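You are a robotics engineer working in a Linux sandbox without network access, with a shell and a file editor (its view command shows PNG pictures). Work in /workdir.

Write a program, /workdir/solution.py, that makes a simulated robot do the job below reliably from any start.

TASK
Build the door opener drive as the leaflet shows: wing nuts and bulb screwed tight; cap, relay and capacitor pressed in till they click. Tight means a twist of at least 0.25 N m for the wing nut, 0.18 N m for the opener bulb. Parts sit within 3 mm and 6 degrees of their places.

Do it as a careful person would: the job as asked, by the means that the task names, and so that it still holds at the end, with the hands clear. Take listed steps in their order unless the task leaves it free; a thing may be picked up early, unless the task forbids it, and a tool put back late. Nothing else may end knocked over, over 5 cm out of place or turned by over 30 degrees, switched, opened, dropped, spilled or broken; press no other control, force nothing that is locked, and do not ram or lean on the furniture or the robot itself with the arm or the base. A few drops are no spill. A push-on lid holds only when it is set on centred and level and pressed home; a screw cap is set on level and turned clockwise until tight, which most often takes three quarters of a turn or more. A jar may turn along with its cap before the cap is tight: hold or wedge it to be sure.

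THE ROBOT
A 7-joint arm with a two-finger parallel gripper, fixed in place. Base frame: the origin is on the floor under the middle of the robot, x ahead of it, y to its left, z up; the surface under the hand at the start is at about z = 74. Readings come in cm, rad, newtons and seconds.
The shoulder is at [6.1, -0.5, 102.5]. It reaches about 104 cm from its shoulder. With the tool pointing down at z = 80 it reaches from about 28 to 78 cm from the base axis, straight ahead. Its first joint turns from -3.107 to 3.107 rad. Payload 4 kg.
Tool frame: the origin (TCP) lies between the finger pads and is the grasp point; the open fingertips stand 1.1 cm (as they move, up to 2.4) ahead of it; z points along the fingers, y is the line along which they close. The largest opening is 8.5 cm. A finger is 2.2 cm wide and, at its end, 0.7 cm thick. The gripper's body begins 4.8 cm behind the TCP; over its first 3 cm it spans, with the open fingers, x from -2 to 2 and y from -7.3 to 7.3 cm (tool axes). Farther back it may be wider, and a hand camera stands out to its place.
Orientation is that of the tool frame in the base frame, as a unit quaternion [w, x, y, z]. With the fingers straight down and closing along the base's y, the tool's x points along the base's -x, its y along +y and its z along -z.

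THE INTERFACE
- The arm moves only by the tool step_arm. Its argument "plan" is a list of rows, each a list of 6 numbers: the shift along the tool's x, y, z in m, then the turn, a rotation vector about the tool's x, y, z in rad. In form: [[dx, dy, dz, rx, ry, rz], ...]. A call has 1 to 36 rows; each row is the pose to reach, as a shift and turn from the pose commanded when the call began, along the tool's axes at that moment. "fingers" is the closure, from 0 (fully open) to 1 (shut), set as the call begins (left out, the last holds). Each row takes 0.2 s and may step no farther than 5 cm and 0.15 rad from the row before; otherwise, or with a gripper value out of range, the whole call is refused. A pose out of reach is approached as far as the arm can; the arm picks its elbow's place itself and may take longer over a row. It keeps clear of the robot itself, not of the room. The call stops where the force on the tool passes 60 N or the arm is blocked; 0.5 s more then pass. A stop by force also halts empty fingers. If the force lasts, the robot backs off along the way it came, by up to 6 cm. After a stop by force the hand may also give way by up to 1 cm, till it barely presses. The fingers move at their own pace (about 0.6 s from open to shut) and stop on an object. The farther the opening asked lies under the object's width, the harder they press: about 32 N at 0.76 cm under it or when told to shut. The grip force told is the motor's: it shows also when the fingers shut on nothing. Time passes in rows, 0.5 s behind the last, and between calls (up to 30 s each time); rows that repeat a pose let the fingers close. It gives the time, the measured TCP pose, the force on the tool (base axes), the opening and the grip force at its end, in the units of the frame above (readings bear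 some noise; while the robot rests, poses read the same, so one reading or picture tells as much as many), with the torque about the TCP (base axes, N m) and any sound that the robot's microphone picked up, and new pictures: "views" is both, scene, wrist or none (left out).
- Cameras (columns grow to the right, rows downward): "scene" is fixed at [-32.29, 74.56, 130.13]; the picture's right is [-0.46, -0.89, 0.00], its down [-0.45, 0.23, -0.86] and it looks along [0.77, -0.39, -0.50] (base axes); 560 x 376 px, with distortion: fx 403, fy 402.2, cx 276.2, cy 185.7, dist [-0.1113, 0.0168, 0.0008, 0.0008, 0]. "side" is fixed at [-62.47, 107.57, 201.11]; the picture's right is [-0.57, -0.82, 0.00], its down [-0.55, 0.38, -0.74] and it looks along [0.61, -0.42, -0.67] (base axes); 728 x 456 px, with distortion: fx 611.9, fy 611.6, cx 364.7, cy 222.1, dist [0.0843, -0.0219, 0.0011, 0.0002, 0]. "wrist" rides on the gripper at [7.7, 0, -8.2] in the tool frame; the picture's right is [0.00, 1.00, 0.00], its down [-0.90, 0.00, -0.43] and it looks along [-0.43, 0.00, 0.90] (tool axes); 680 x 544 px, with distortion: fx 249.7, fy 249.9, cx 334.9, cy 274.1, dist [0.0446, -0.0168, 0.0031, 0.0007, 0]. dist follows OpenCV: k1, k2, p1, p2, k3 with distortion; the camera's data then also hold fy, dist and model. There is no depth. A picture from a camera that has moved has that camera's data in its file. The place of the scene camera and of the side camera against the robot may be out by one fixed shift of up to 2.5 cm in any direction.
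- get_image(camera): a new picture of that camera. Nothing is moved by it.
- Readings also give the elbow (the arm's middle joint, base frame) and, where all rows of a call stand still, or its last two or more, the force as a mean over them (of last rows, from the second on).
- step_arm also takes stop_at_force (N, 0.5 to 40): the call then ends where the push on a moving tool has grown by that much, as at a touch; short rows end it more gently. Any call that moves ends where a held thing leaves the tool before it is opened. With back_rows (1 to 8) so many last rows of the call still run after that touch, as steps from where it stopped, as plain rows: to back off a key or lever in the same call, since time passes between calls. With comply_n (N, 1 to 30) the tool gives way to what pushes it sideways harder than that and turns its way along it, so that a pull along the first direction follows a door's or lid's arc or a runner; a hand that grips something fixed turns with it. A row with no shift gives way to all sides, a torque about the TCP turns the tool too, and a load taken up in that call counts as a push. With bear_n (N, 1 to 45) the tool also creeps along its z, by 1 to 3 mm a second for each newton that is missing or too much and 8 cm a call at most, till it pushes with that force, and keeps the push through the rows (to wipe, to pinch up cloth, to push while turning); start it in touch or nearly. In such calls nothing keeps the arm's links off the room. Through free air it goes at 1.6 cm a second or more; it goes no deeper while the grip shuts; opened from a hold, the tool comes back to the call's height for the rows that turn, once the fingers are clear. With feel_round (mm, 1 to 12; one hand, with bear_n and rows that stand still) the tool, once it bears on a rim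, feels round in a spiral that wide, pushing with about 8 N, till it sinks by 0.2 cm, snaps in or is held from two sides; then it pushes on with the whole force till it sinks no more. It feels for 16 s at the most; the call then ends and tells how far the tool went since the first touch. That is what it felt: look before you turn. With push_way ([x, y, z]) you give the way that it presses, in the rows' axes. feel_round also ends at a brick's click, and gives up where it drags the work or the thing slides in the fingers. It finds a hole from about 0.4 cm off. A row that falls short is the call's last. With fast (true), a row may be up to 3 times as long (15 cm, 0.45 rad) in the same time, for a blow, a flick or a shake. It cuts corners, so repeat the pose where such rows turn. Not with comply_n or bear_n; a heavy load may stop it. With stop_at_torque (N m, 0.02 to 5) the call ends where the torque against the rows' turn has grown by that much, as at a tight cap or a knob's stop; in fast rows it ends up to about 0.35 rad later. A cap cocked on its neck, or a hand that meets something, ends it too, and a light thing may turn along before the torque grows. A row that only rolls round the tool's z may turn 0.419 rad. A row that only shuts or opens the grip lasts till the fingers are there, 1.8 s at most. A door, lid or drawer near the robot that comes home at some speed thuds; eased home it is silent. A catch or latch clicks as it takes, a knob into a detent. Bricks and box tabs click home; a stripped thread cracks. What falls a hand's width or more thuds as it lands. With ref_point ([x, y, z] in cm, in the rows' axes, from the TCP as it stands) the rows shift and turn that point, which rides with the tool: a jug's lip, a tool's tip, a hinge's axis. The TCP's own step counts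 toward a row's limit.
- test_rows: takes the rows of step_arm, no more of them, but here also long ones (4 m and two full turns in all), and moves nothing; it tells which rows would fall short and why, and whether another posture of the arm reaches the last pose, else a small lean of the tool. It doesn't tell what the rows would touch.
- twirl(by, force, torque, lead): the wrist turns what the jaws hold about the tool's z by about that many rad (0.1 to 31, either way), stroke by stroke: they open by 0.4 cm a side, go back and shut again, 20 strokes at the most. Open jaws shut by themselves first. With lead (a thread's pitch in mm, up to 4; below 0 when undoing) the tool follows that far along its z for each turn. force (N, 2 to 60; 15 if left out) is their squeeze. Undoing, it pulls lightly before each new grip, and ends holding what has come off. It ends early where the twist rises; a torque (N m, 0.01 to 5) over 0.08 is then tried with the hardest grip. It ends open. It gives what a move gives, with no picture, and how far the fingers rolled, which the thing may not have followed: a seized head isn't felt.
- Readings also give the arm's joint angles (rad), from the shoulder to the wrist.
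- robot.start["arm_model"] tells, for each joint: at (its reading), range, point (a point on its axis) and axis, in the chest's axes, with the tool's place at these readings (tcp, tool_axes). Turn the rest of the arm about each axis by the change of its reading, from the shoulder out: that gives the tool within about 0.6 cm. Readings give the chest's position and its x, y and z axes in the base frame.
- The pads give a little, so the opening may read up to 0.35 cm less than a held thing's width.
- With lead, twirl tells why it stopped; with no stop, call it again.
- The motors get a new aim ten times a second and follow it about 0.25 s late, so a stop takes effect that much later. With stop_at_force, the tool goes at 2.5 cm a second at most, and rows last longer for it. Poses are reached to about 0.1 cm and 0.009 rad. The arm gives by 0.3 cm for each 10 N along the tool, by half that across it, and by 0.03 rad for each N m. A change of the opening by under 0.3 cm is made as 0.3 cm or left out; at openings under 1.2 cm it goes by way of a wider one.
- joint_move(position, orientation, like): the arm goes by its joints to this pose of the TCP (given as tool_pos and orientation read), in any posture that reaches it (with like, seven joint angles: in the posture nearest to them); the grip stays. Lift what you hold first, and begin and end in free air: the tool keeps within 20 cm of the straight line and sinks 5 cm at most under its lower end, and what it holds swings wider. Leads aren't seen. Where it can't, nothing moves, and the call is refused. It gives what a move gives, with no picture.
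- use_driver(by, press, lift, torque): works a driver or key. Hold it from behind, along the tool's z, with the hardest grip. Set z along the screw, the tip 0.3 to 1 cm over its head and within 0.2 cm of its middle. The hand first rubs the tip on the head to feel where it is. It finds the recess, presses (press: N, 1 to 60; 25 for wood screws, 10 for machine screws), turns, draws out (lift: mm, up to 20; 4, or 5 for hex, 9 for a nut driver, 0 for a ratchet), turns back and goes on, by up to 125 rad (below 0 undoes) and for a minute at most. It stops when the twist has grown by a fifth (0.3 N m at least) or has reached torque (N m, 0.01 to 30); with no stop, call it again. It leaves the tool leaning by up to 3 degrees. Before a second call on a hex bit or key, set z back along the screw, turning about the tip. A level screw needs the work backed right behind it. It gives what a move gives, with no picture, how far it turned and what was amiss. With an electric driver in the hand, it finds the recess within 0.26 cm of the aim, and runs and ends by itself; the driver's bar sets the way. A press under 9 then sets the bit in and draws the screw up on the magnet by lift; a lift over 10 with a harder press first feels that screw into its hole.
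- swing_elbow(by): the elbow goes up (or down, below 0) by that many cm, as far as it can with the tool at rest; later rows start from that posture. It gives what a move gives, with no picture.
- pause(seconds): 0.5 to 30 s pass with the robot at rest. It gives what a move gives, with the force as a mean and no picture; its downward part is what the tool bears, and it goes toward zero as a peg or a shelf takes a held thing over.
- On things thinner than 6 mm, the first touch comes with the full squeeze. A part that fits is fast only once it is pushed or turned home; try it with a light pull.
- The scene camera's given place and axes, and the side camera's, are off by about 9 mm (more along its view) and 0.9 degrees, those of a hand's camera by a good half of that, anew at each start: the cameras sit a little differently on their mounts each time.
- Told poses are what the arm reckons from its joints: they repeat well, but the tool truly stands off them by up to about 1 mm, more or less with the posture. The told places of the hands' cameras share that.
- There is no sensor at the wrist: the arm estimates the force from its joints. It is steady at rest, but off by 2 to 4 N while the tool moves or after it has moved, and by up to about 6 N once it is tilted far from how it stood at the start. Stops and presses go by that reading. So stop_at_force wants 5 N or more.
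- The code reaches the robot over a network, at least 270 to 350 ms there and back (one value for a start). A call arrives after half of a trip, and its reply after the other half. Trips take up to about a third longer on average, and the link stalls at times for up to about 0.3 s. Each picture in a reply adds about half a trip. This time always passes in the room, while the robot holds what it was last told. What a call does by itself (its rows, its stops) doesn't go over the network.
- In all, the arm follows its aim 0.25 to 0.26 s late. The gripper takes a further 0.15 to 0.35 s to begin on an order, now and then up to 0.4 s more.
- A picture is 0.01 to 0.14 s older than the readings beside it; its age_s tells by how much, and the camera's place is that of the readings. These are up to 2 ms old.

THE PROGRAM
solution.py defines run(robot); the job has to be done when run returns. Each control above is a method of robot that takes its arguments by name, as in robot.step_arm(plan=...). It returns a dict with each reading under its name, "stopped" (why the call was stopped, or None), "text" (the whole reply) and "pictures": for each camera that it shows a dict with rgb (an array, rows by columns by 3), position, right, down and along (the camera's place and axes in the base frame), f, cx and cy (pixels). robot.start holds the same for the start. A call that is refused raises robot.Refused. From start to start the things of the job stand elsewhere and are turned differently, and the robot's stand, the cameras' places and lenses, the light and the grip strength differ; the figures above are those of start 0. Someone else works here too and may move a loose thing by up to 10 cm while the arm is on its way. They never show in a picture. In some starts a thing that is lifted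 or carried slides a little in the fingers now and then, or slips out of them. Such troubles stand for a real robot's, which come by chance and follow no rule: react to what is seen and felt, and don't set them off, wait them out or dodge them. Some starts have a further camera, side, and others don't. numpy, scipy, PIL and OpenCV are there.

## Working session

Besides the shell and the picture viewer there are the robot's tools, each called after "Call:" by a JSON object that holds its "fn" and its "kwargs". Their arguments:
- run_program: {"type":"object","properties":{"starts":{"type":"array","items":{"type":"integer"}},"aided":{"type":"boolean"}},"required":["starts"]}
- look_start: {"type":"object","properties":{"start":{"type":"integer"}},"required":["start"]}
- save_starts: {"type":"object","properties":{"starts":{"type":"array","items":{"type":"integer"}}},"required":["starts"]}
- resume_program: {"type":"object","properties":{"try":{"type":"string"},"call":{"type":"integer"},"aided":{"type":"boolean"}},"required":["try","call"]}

Start 0 reads:
clock: 0.0
tool_pos: [41.26, 20.24, 108.86]
orientation: [0.0, -0.001, 1.0, 0.0]
contact_force: [0.0, 0.0, 0.0]
torque: [0.0, 0.0, 0.0]
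width: 8.53
finger_force: 0.0
joint angles: [0.096, 0.274, -0.569, 1.445, 0.147, 1.464, 2.478]
elbow: [17.1, 0.38, 143.09]
chest position: [-0.0, 0.0, 102.49]
chest axes: [[1.0, 0.0004, 0.0], [-0.0004, 1.0, 0.0], [0.0, 0.0, 1.0]]
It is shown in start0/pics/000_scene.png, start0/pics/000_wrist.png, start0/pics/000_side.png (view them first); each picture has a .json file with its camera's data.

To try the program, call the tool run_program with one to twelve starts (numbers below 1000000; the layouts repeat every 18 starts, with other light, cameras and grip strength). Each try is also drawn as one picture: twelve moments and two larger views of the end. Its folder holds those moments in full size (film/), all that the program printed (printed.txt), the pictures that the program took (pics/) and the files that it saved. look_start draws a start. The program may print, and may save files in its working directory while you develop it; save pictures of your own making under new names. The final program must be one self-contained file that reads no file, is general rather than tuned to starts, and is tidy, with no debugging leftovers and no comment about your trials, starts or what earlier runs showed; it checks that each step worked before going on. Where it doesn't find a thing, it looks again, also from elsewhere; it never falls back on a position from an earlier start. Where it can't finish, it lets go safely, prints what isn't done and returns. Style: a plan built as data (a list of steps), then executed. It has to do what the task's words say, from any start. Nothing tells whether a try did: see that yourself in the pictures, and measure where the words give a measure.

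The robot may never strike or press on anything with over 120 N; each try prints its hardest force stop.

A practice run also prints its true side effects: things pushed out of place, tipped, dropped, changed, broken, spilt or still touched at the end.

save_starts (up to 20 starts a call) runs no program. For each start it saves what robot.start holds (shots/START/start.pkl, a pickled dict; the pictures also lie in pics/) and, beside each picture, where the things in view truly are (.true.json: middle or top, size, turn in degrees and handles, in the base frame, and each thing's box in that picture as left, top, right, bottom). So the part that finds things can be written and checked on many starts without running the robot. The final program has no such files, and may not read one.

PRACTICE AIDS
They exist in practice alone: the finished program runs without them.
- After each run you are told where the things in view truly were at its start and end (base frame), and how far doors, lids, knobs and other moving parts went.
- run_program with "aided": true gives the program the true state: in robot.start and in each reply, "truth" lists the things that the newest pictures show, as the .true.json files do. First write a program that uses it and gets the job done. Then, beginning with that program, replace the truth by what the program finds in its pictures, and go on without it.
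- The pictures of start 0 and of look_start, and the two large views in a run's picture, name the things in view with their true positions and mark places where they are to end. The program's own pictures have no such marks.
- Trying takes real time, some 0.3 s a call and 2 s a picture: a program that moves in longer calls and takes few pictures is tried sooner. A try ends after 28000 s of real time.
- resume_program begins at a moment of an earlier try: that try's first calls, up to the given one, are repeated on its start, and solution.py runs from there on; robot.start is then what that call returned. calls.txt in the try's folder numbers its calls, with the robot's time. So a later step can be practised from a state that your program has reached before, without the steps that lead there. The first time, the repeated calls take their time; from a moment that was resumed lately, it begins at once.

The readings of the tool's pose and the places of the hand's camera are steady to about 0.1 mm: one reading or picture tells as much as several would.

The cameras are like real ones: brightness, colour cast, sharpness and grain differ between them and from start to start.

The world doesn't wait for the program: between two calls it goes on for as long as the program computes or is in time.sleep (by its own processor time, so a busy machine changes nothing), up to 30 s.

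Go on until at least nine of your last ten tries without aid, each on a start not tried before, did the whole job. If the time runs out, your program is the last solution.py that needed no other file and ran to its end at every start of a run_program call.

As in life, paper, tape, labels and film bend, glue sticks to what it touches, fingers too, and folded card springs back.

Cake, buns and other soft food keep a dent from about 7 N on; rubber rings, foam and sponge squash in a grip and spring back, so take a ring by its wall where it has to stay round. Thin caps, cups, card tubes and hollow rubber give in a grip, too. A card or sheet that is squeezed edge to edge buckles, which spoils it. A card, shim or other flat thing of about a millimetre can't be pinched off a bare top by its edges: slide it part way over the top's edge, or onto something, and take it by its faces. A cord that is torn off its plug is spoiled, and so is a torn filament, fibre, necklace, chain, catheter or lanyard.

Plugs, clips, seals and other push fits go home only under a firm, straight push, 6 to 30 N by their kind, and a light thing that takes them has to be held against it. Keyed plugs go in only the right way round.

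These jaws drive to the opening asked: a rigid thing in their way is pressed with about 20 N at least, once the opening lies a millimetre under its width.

```bash
cd /workdir; ls -laR . | head -50; cat start0/pics/*.json; nproc; free -g; python3 -c "import numpy, scipy, cv2, PIL; print(numpy.__version__, scipy.__version__, cv2.__version__, PIL.__version__)"; pip list 2>/dev/null
```

```text
.:
total 16
drwxr-xr-x  4 agent agent 4096 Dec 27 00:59 .
drwxr-xr-x 22 root  root  4096 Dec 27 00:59 ..
drwxr-xr-x  2 agent agent 4096 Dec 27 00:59 pics
drwxr-xr-x  3 agent agent 4096 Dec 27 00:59 start0

./pics:
total 8
drwxr-xr-x 2 agent agent 4096 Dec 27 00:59 .
drwxr-xr-x 4 agent agent 4096 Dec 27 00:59 ..

./start0:
total 12
drwxr-xr-x 3 agent agent 4096 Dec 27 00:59 .
drwxr-xr-x 4 agent agent 4096 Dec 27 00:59 ..
drwxr-xr-x 2 agent agent 4096 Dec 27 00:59 pics

./start0/pics:
total 1364
drwxr-xr-x 2 agent agent   4096 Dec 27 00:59 .
drwxr-xr-x 3 agent agent   4096 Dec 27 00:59 ..
-rw-r--r-- 1 agent agent    276 Jan  1  1970 000_scene.json
-rw-r--r-- 1 agent agent 341016 Jan  1  1970 000_scene.png
-rw-r--r-- 1 agent agent    276 Jan  1  1970 000_side.json
-rw-r--r-- 1 agent agent 516944 Jan  1  1970 000_side.png
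-rw-r--r-- 1 agent agent    273 Jan  1  1970 000_wrist.json
-rw-r--r-- 1 agent agent 510207 Jan  1  1970 000_wrist.png
{"position": [-32.29, 74.56, 130.13], "right": [-0.4568, -0.8896, 0.0], "down": [-0.4473, 0.2297, -0.8644], "along": [0.7689, -0.3949, -0.5028], "f": 403.0, "cx": 276.2, "cy": 185.7, "fy": 402.2, "dist": [-0.1113, 0.0168, 0.0008, 0.0008, 0], "model": "radial", "age_s": 0.046}{"position": [-62.47, 107.57, 201.11], "right": [-0.5686, -0.8226, 0.0], "down": [-0.5524, 0.3818, -0.741], "along": [0.6095, -0.4213, -0.6715], "f": 611.9, "cx": 364.7, "cy": 222.1, "fy": 611.6, "dist": [0.0843, -0.0219, 0.0011, 0.0002, 0], "model": "radial", "age_s": 0.021}{"position": [33.55, 20.28, 116.99], "right": [-0.0006, 1.0, -0.0005], "down": [0.9036, 0.0008, 0.4283], "along": [0.4283, -0.0002, -0.9036], "f": 249.7, "cx": 334.9, "cy": 274.1, "fy": 249.9, "dist": [0.0446, -0.0168, 0.0031, 0.0007, 0], "model": "radial", "age_s": 0.025}2
               total        used        free      shared  buff/cache   available
Mem:               3           0           3           0           0           3
Swap:              0           0           0
2.3.5 1.16.1 4.12.0 12.3.0
```

View /workdir/start0/pics/000_scene.png

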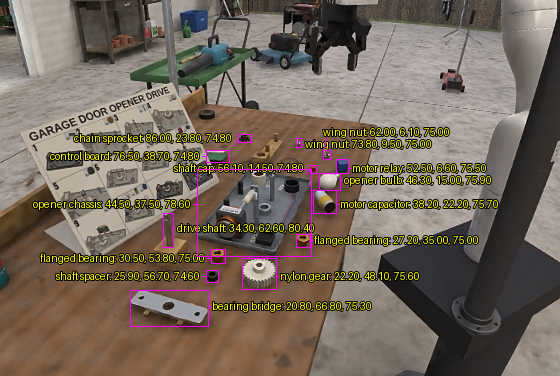

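View /workdir/start0/pics/000_wrist.png

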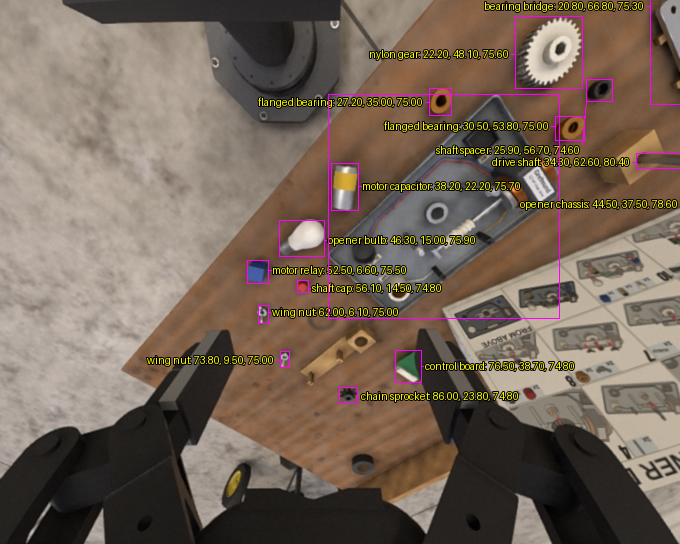

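View /workdir/start0/pics/000_side.png

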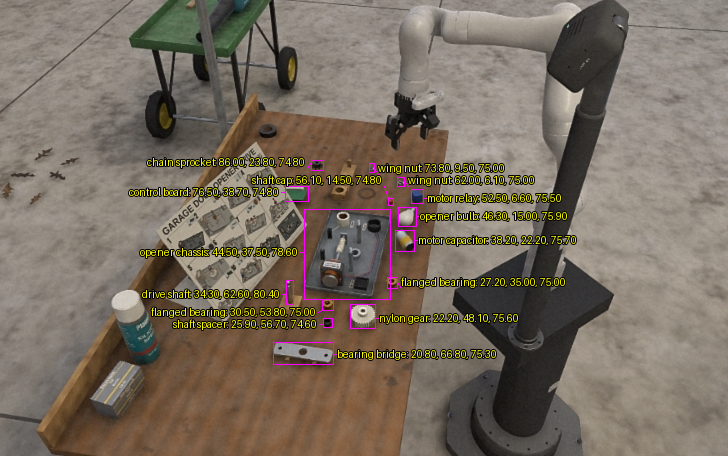

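Call:
{"fn": "save_starts", "kwargs": {"starts": [0,1,2,3,4,5,6,7,8,9,10,11,12,13,14,15,16,17]}}

```text
shots/0: start.pkl, pics/000_scene.true.json, pics/000_wrist.true.json, pics/000_side.true.json
shots/1: start.pkl, pics/000_scene.true.json, pics/000_wrist.true.json, pics/000_side.true.json
shots/2: start.pkl, pics/000_scene.true.json, pics/000_wrist.true.json, pics/000_side.true.json
shots/3: start.pkl, pics/000_scene.true.json, pics/000_wrist.true.json, pics/000_side.true.json
shots/4: start.pkl, pics/000_scene.true.json, pics/000_wrist.true.json, pics/000_side.true.json
shots/5: start.pkl, pics/000_scene.true.json, pics/000_wrist.true.json, pics/000_side.true.json
shots/6: start.pkl, pics/000_scene.true.json, pics/000_wrist.true.json, pics/000_side.true.json
shots/7: start.pkl, pics/000_scene.true.json, pics/000_wrist.true.json, pics/000_side.true.json
shots/8: start.pkl, pics/000_scene.true.json, pics/000_wrist.true.json, pics/000_side.true.json
shots/9: start.pkl, pics/000_scene.true.json, pics/000_wrist.true.json, pics/000_side.true.json
shots/10: start.pkl, pics/000_scene.true.json, pics/000_wrist.true.json, pics/000_side.true.json
shots/11: start.pkl, pics/000_scene.true.json, pics/000_wrist.true.json, pics/000_side.true.json
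shots/12: start.pkl, pics/000_scene.true.json, pics/000_wrist.true.json, pics/000_side.true.json
shots/13: start.pkl, pics/000_scene.true.json, pics/000_wrist.true.json, pics/000_side.true.json
shots/14: start.pkl, pics/000_scene.true.json, pics/000_wrist.true.json, pics/000_side.true.json
shots/15: start.pkl, pics/000_scene.true.json, pics/000_wrist.true.json, pics/000_side.true.json
shots/16: start.pkl, pics/000_scene.true.json, pics/000_wrist.true.json, pics/000_side.true.json
shots/17: start.pkl, pics/000_scene.true.json, pics/000_wrist.true.json, pics/000_side.true.json
```

```bash
cd /workdir; ls shots/0 shots/0/pics; cat shots/0/pics/000_side.true.json; echo; python3 -c "
import pickle
d=pickle.load(open('shots/0/start.pkl','rb'))
for k,v in d.items():
    if k=='pictures':
        for c,p in v.items(): print(c,{a:(b if a!='rgb' else b.shape) for a,b in p.items()})
    else: print(k,repr(v))
"
```

```text
shots/0:
pics
start.pkl

shots/0/pics:
000_scene.json
000_scene.png
000_scene.true.json
000_side.json
000_side.png
000_side.true.json
000_wrist.json
000_wrist.png
000_wrist.true.json
{"time_s": 0.0, "things": [{"name": "flanged bearing", "centre": [27.2, 35.0, 75.0], "size": [2.8, 2.8, 2.1], "yaw": 139.0, "tilt": 0, "foot_top_z": [74.0, 76.1], "box": [387, 277, 397, 288]}, {"name": "flanged bearing", "centre": [30.5, 53.8, 75.0], "size": [2.8, 2.8, 2.1], "yaw": -141.0, "tilt": 0, "foot_top_z": [74.0, 76.1], "box": [322, 299, 333, 310]}, {"name": "drive shaft", "centre": [34.3, 62.6, 80.4], "size": [1.3, 1.3, 11.9], "yaw": -45.0, "tilt": 0, "foot_top_z": [74.5, 86.4], "box": [286, 280, 293, 304]}, {"name": "nylon gear", "centre": [22.2, 48.1, 75.6], "size": [6.4, 6.2, 3.2], "yaw": -57.0, "tilt": 0, "foot_top_z": [74.0, 77.2], "box": [350, 304, 375, 328]}, {"name":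 "shaft spacer", "centre": [25.9, 56.7, 74.6], "size": [2.2, 2.2, 1.2], "yaw": -46.0, "tilt": 0, "foot_top_z": [74.0, 75.2], "box": [323, 318, 332, 327]}, {"name": "bearing bridge", "centre": [20.8, 66.8, 75.3], "size": [14.6, 3.6, 0.8], "yaw": 45.0, "tilt": 0, "foot_top_z": [74.9, 75.7], "box": [273, 342, 333, 364]}, {"name": "chain sprocket", "centre": [86.0, 23.8, 74.8], "size": [4.0, 4.0, 1.6], "yaw": 173.0, "tilt": 0, "foot_top_z": [74.0, 75.6], "box": [311, 160, 323, 170]}, {"name": "control board", "centre": [76.5, 38.7, 74.8], "size": [9.0, 1.9, 7.0], "yaw": 48.0, "tilt": 95, "foot_top_z": [73.2, 76.5], "box": [285, 186, 308, 201]}, {"name": "wing nut", "centre": [73.8, 9.5, 75.0], "size": [3.8, 1.8, 2.0], "yaw": -16.0, "tilt": 0, "foot_top_z": [74.0, 76.0], "box": [369, 163, 374, 172]}, {"name": "wing nut", "centre": [62.0, 6.1, 75.0], "size": [3.8, 1.8, 2.0], "yaw": -3.0, "tilt": 0, "foot_top_z": [74.0, 76.0], "box": [397, 177, 404, 186]}, {"name": "shaft cap", "centre": [56.1, 14.5, 74.8], "size": [1.8, 1.8, 1.6], "yaw": 127.0, "tilt": 0, "foot_top_z": [74.0, 75.6], "box": [388, 198, 393, 205]}, {"name": "motor capacitor", "centre": [38.2, 22.2, 75.7], "size": [3.4, 3.4, 6.2], "yaw": 173.0, "tilt": 90, "foot_top_z": [74.0, 77.4], "box": [395, 230, 414, 251]}, {"name": "motor relay", "centre": [52.5, 6.6, 75.5], "size": [2.8, 2.8, 3.0], "yaw": 165.0, "tilt": 0, "foot_top_z": [74.0, 77.0], "box": [411, 189, 423, 203]}, {"name": "opener bulb", "centre": [46.3, 15.0, 75.9], "size": [4.6, 4.6, 8.4], "yaw": -107.0, "tilt": 80, "foot_top_z": [72.5, 79.3], "box": [398, 207, 416, 226]}, {"name": "opener chassis", "centre": [44.5, 37.5, 78.6], "size": [33.0, 19.0, 9.3], "yaw": -45.0, "tilt": 0, "foot_top_z": [74.0, 83.3], "box": [304, 209, 390, 299]}]}
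stopped None
text 'clock: 0.0\ntool_pos: [41.26, 20.24, 108.86]\norientation: [0.0, -0.001, 1.0, 0.0]\ncontact_force: [0.0, 0.0, 0.0]\ntorque: [0.0, 0.0, 0.0]\nwidth: 8.53\nfinger_force: 0.0\njoint angles: [0.096, 0.274, -0.569, 1.445, 0.147, 1.464, 2.478]\nelbow: [17.1, 0.38, 143.09]\nchest position: [-0.0, 0.0, 102.49]\nchest axes: [[1.0, 0.0004, 0.0], [-0.0004, 1.0, 0.0], [0.0, 0.0, 1.0]]'
clock 0.0
tool_pos [41.26, 20.24, 108.86]
orientation [0.0, -0.001, 1.0, 0.0]
contact_force [0.0, 0.0, 0.0]
torque [0.0, 0.0, 0.0]
width 8.53
finger_force 0.0
joint angles [0.096, 0.274, -0.569, 1.445, 0.147, 1.464, 2.478]
elbow [17.1, 0.38, 143.09]
chest position [-0.0, 0.0, 102.49]
chest axes [[1.0, 0.0004, 0.0], [-0.0004, 1.0, 0.0], [0.0, 0.0, 1.0]]
scene {'position': array([-32.29,  74.56, 130.13]), 'right': array([-0.4568, -0.8896,  0.    ]), 'down': array([-0.4473,  0.2297, -0.8644]), 'along': array([ 0.7689, -0.3949, -0.5028]), 'f': 403.0, 'cx': 276.2, 'cy': 185.7, 'fy': 402.2, 'dist': array([-0.1113,  0.0168,  0.0008,  0.0008,  0.    ]), 'model': 'radial', 'age_s': 0.046, 'rgb': (376, 560, 3)}
wrist {'position': array([ 33.55,  20.28, 116.99]), 'right': array([-6.e-04,  1.e+00, -5.e-04]), 'down': array([9.036e-01, 8.000e-04, 4.283e-01]), 'along': array([ 4.283e-01, -2.000e-04, -9.036e-01]), 'f': 249.7, 'cx': 334.9, 'cy': 274.1, 'fy': 249.9, 'dist': array([ 0.0446, -0.0168,  0.0031,  0.0007,  0.    ]), 'model': 'radial', 'age_s': 0.025, 'rgb': (544, 680, 3)}
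side {'position': array([-62.47, 107.57, 201.11]), 'right': array([-0.5686, -0.8226,  0.    ]), 'down': array([-0.5524,  0.3818, -0.741 ]), 'along': array([ 0.6095, -0.4213, -0.6715]), 'f': 611.9, 'cx': 364.7, 'cy': 222.1, 'fy': 611.6, 'dist': array([ 0.0843, -0.0219,  0.0011,  0.0002,  0.    ]), 'model': 'radial', 'age_s': 0.021, 'rgb': (456, 728, 3)}
arm_model {'at': [0.09599, 0.27437, -0.5695, 1.44601, 0.14731, 1.46433, 2.47802], 'range': [[-3.05433, 3.05433], [-2.19911, 2.19911], [-3.05433, 3.05433], [0.03491, 2.53073], [-3.05433, 3.05433], [-2.04204, 2.04204], [-3.05433, 3.05433]], 'point': [[6.0, 0.0, -12.84], [6.05, -0.54, 0.0], [11.79, -0.62, 20.25], [17.08, 0.43, 40.59], [33.02, 13.7, 38.47], [41.3, 20.21, 37.34], [41.28, 20.22, 20.59]], 'axis': [[0.0, 0.0, 1.0], [-0.0958, 0.9954, 0.0], [-0.2698, -0.026, -0.9626], [-0.5974, 0.7885, 0.1461], [-0.7829, -0.6129, 0.1066], [-0.6164, 0.7875, 0.0002], [0.0004, 0.0, 1.0]], 'slides': [False, False, False, False, False, False, False], 'tcp': [41.28, 20.22, 6.39], 'tool_axes': [[-1.0, -0.0005, 0.0004], [-0.0005, 1.0, 0.0], [-0.0004, 0.0, -1.0]]}
```

```bash
cd /workdir; python3 -c "
from PIL import Image
import glob
for cam in ['wrist','scene','side']:
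  for g in range(2):
    ims=[Image.open(f'shots/{i}/pics/000_{cam}.png') for i in range(9*g,9*g+9)]
    w,h=ims[0].size
    M=Image.new('RGB',(w*3,h*3))
    for k,im in enumerate(ims): M.paste(im,((k%3)*w,(k//3)*h))
    M.save(f'pics/m_{cam}{g}.png')
    print([im.size for im in ims])
"
```

```text
[(680, 544), (680, 544), (680, 544), (680, 544), (680, 544), (680, 544), (680, 544), (680, 544), (680, 544)]
[(680, 544), (680, 544), (680, 544), (680, 544), (680, 544), (680, 544), (680, 544), (680, 544), (680, 544)]
[(560, 376), (560, 376), (560, 376), (560, 376), (560, 376), (560, 376), (560, 376), (560, 376), (560, 376)]
[(560, 376), (560, 376), (560, 376), (560, 376), (560, 376), (560, 376), (560, 376), (560, 376), (560, 376)]
[(728, 456), (728, 456), (728, 456), (728, 456), (728, 456), (728, 456), (728, 456), (728, 456), (728, 456)]
[(728, 456), (728, 456), (728, 456), (728, 456), (728, 456), (728, 456), (728, 456), (728, 456), (728, 456)]
```

View /workdir/pics/m_wrist0.png

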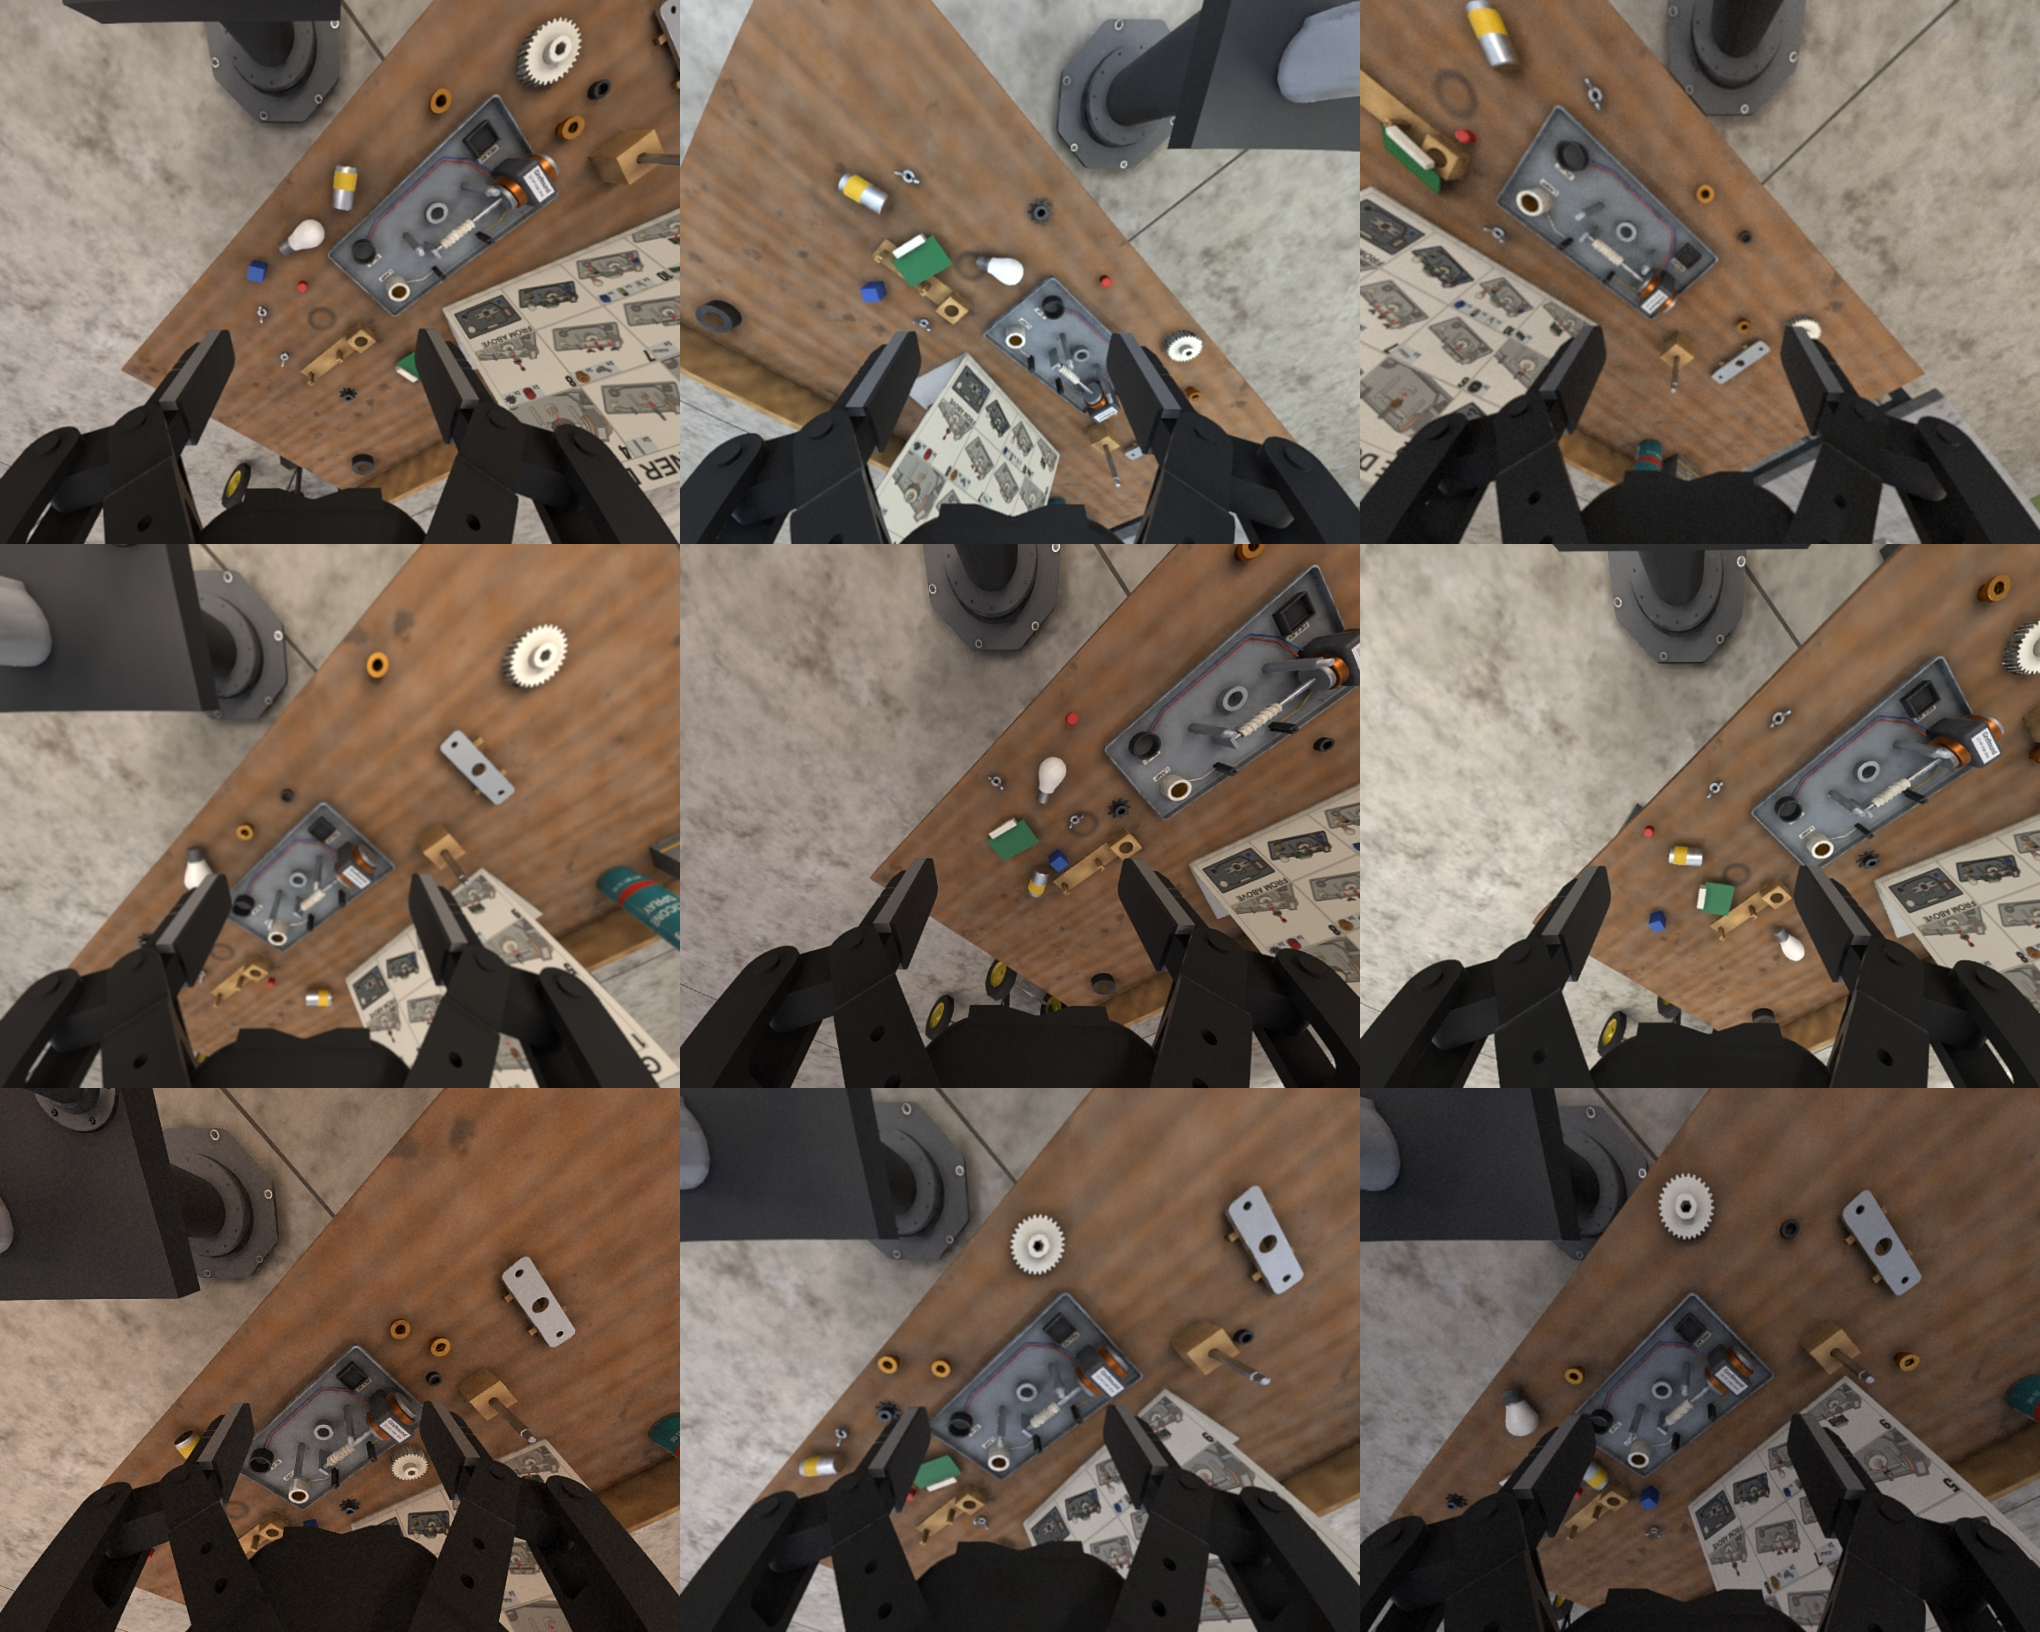

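View /workdir/pics/m_wrist1.png

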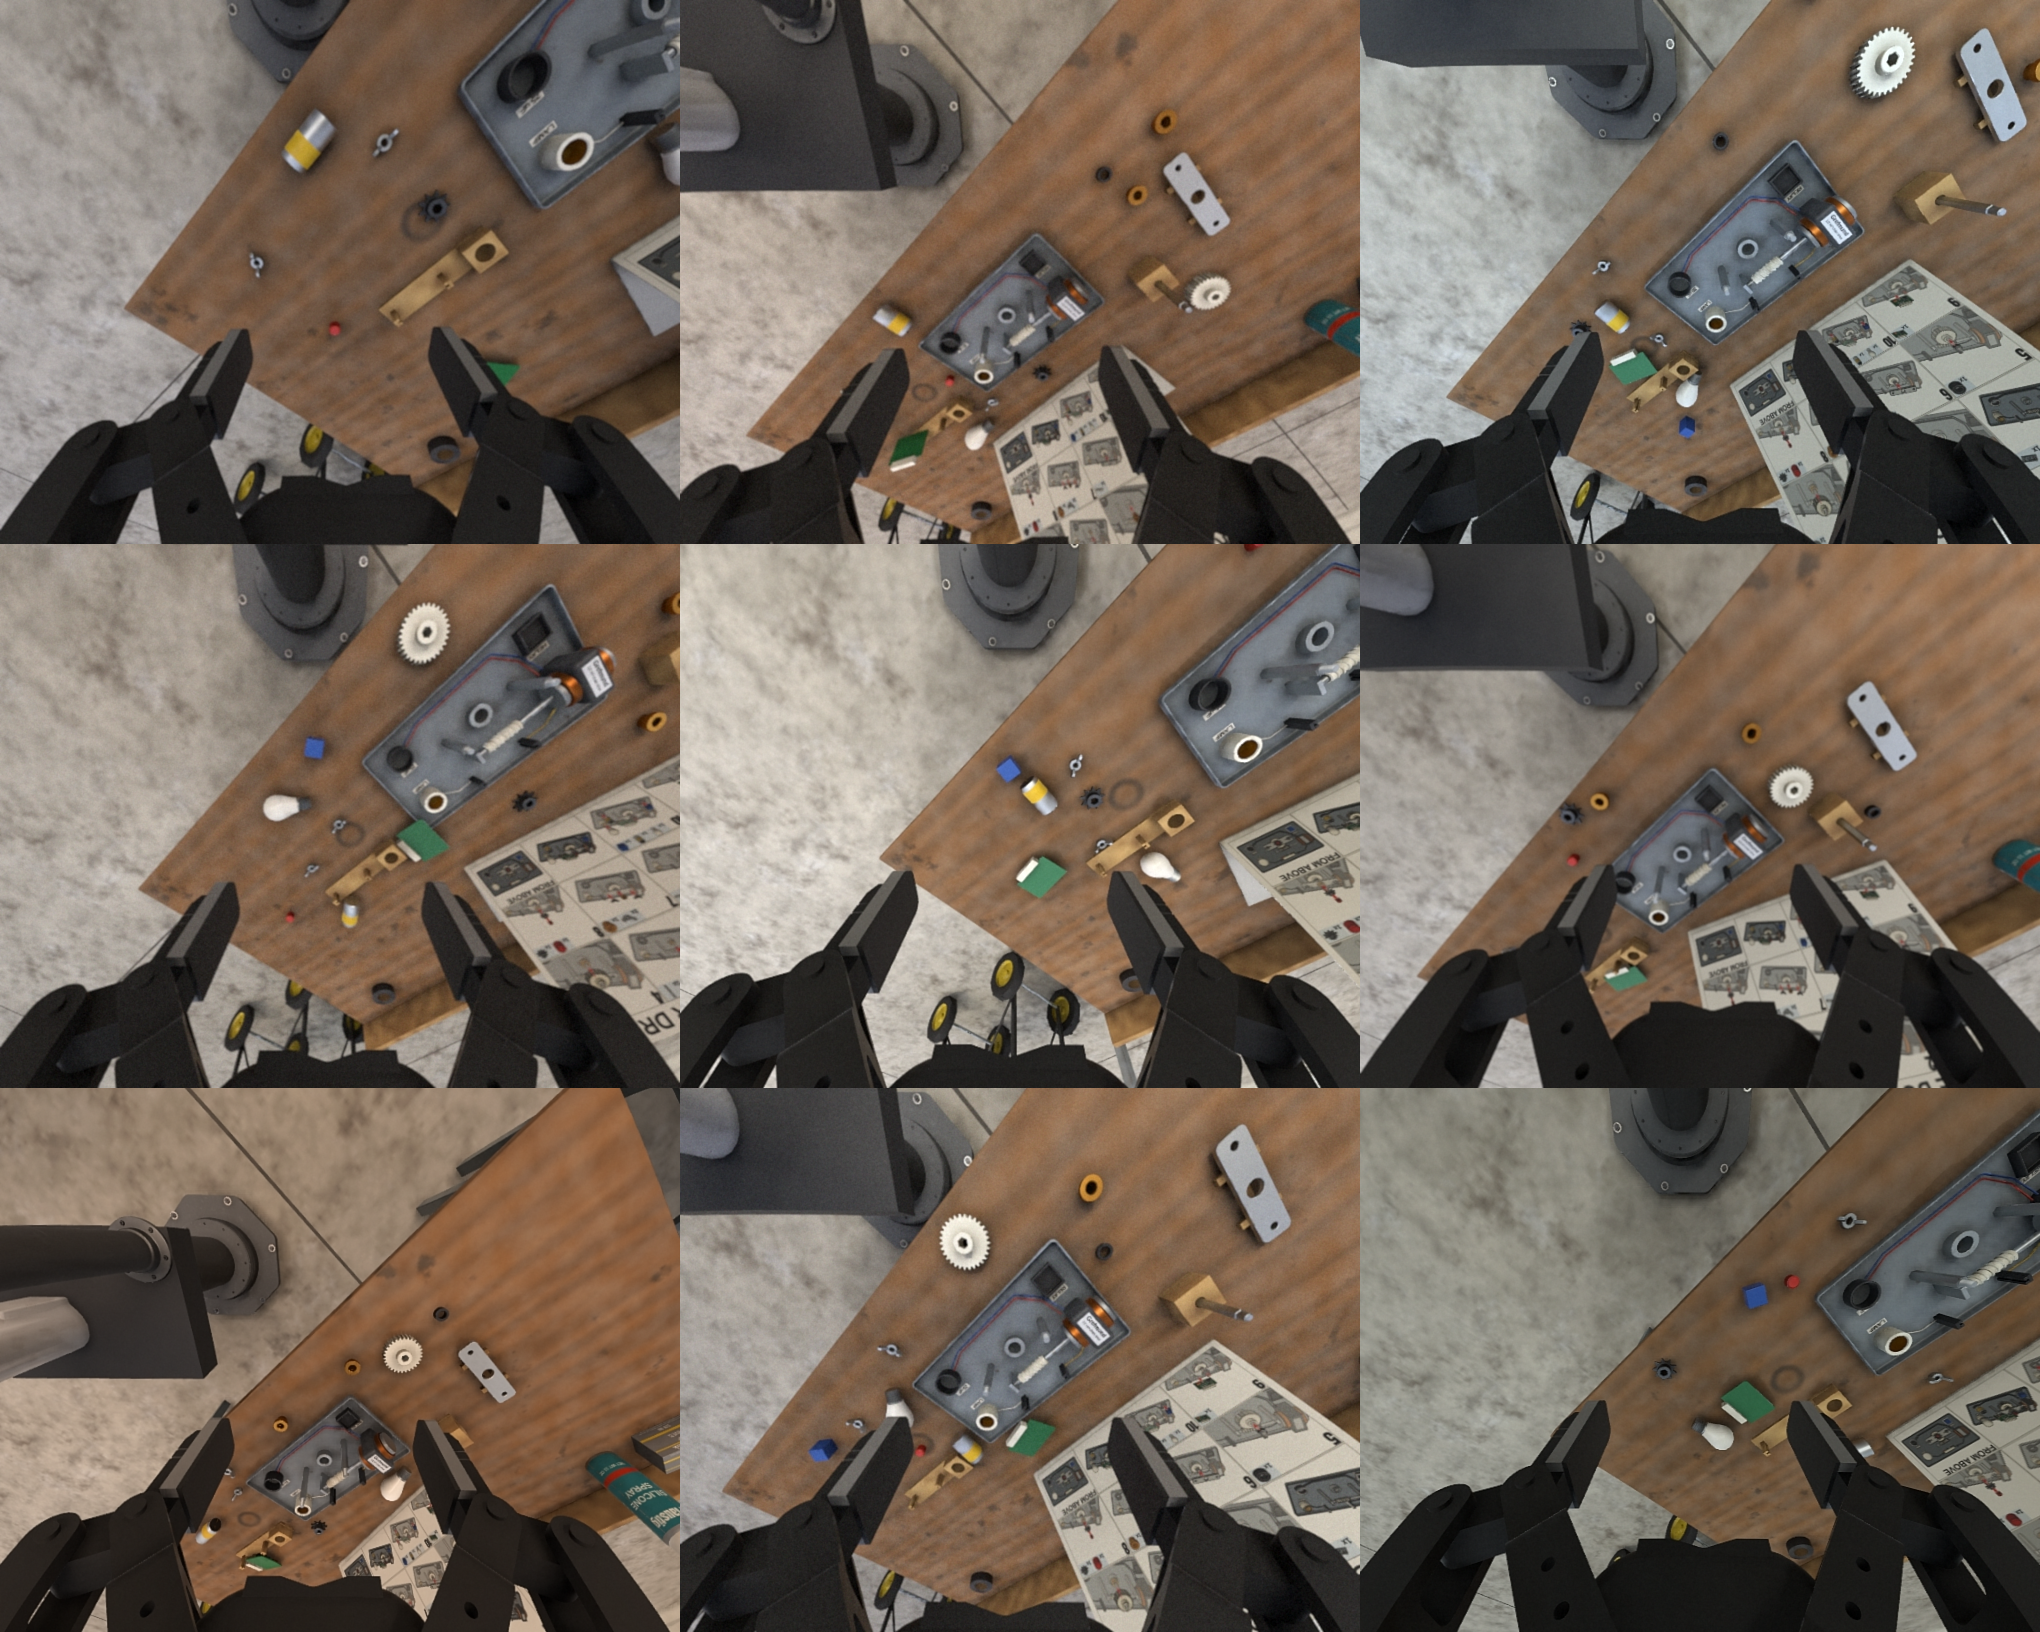

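```bash
cd /workdir; python3 -c "
import json,pickle,numpy as np
for i in range(18):
    d=pickle.load(open(f'shots/{i}/start.pkl','rb'))
    T={}
    best=max((json.load(open(f'shots/{i}/pics/000_{c}.true.json'))['things'] for c in ['side','scene','wrist']),key=len)
    ch=[t for t in best if t['name']=='opener chassis'][0]
    print(i,d['tool_pos'],d['orientation'],'chassis',ch['centre'],ch['yaw'],ch['size'],len(best), 'chest',d['chest position'])
    s=''
    for t in best:
        if t is ch: continue
        c=t['centre']
        s+=f\"{t['name'].split()[-1]}({c[0]:.0f},{c[1]:.0f},r{np.hypot(c[0],c[1]):.0f},y{t['yaw']:.0f},t{t['tilt']}) \"
    print('   ',s)
"
```

```text
0 [41.26, 20.24, 108.86] [0.0, -0.001, 1.0, 0.0] chassis [44.5, 37.5, 78.6] -45.0 [33.0, 19.0, 9.3] 15 chest [-0.0, 0.0, 102.49]
    bearing(27,35,r44,y139,t0) bearing(30,54,r62,y-141,t0) shaft(34,63,r71,y-45,t0) gear(22,48,r53,y-57,t0) spacer(26,57,r62,y-46,t0) bridge(21,67,r70,y45,t0) sprocket(86,24,r89,y173,t0) board(76,39,r86,y48,t95) nut(74,10,r74,y-16,t0) nut(62,6,r62,y-3,t0) cap(56,14,r58,y127,t0) capacitor(38,22,r44,y173,t90) relay(52,7,r53,y165,t0) bulb(46,15,r49,y-107,t80) Traceback (most recent call last):
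  File "<string>", line 7, in <module>
    ch=[t for t in best if t['name']=='opener chassis'][0]
       ~~~~~~~~~~~~~~~~~~~~~~~~~~~~~~~~~~~~~~~~~~~~~~~~^^^
IndexError: list index out of range
```

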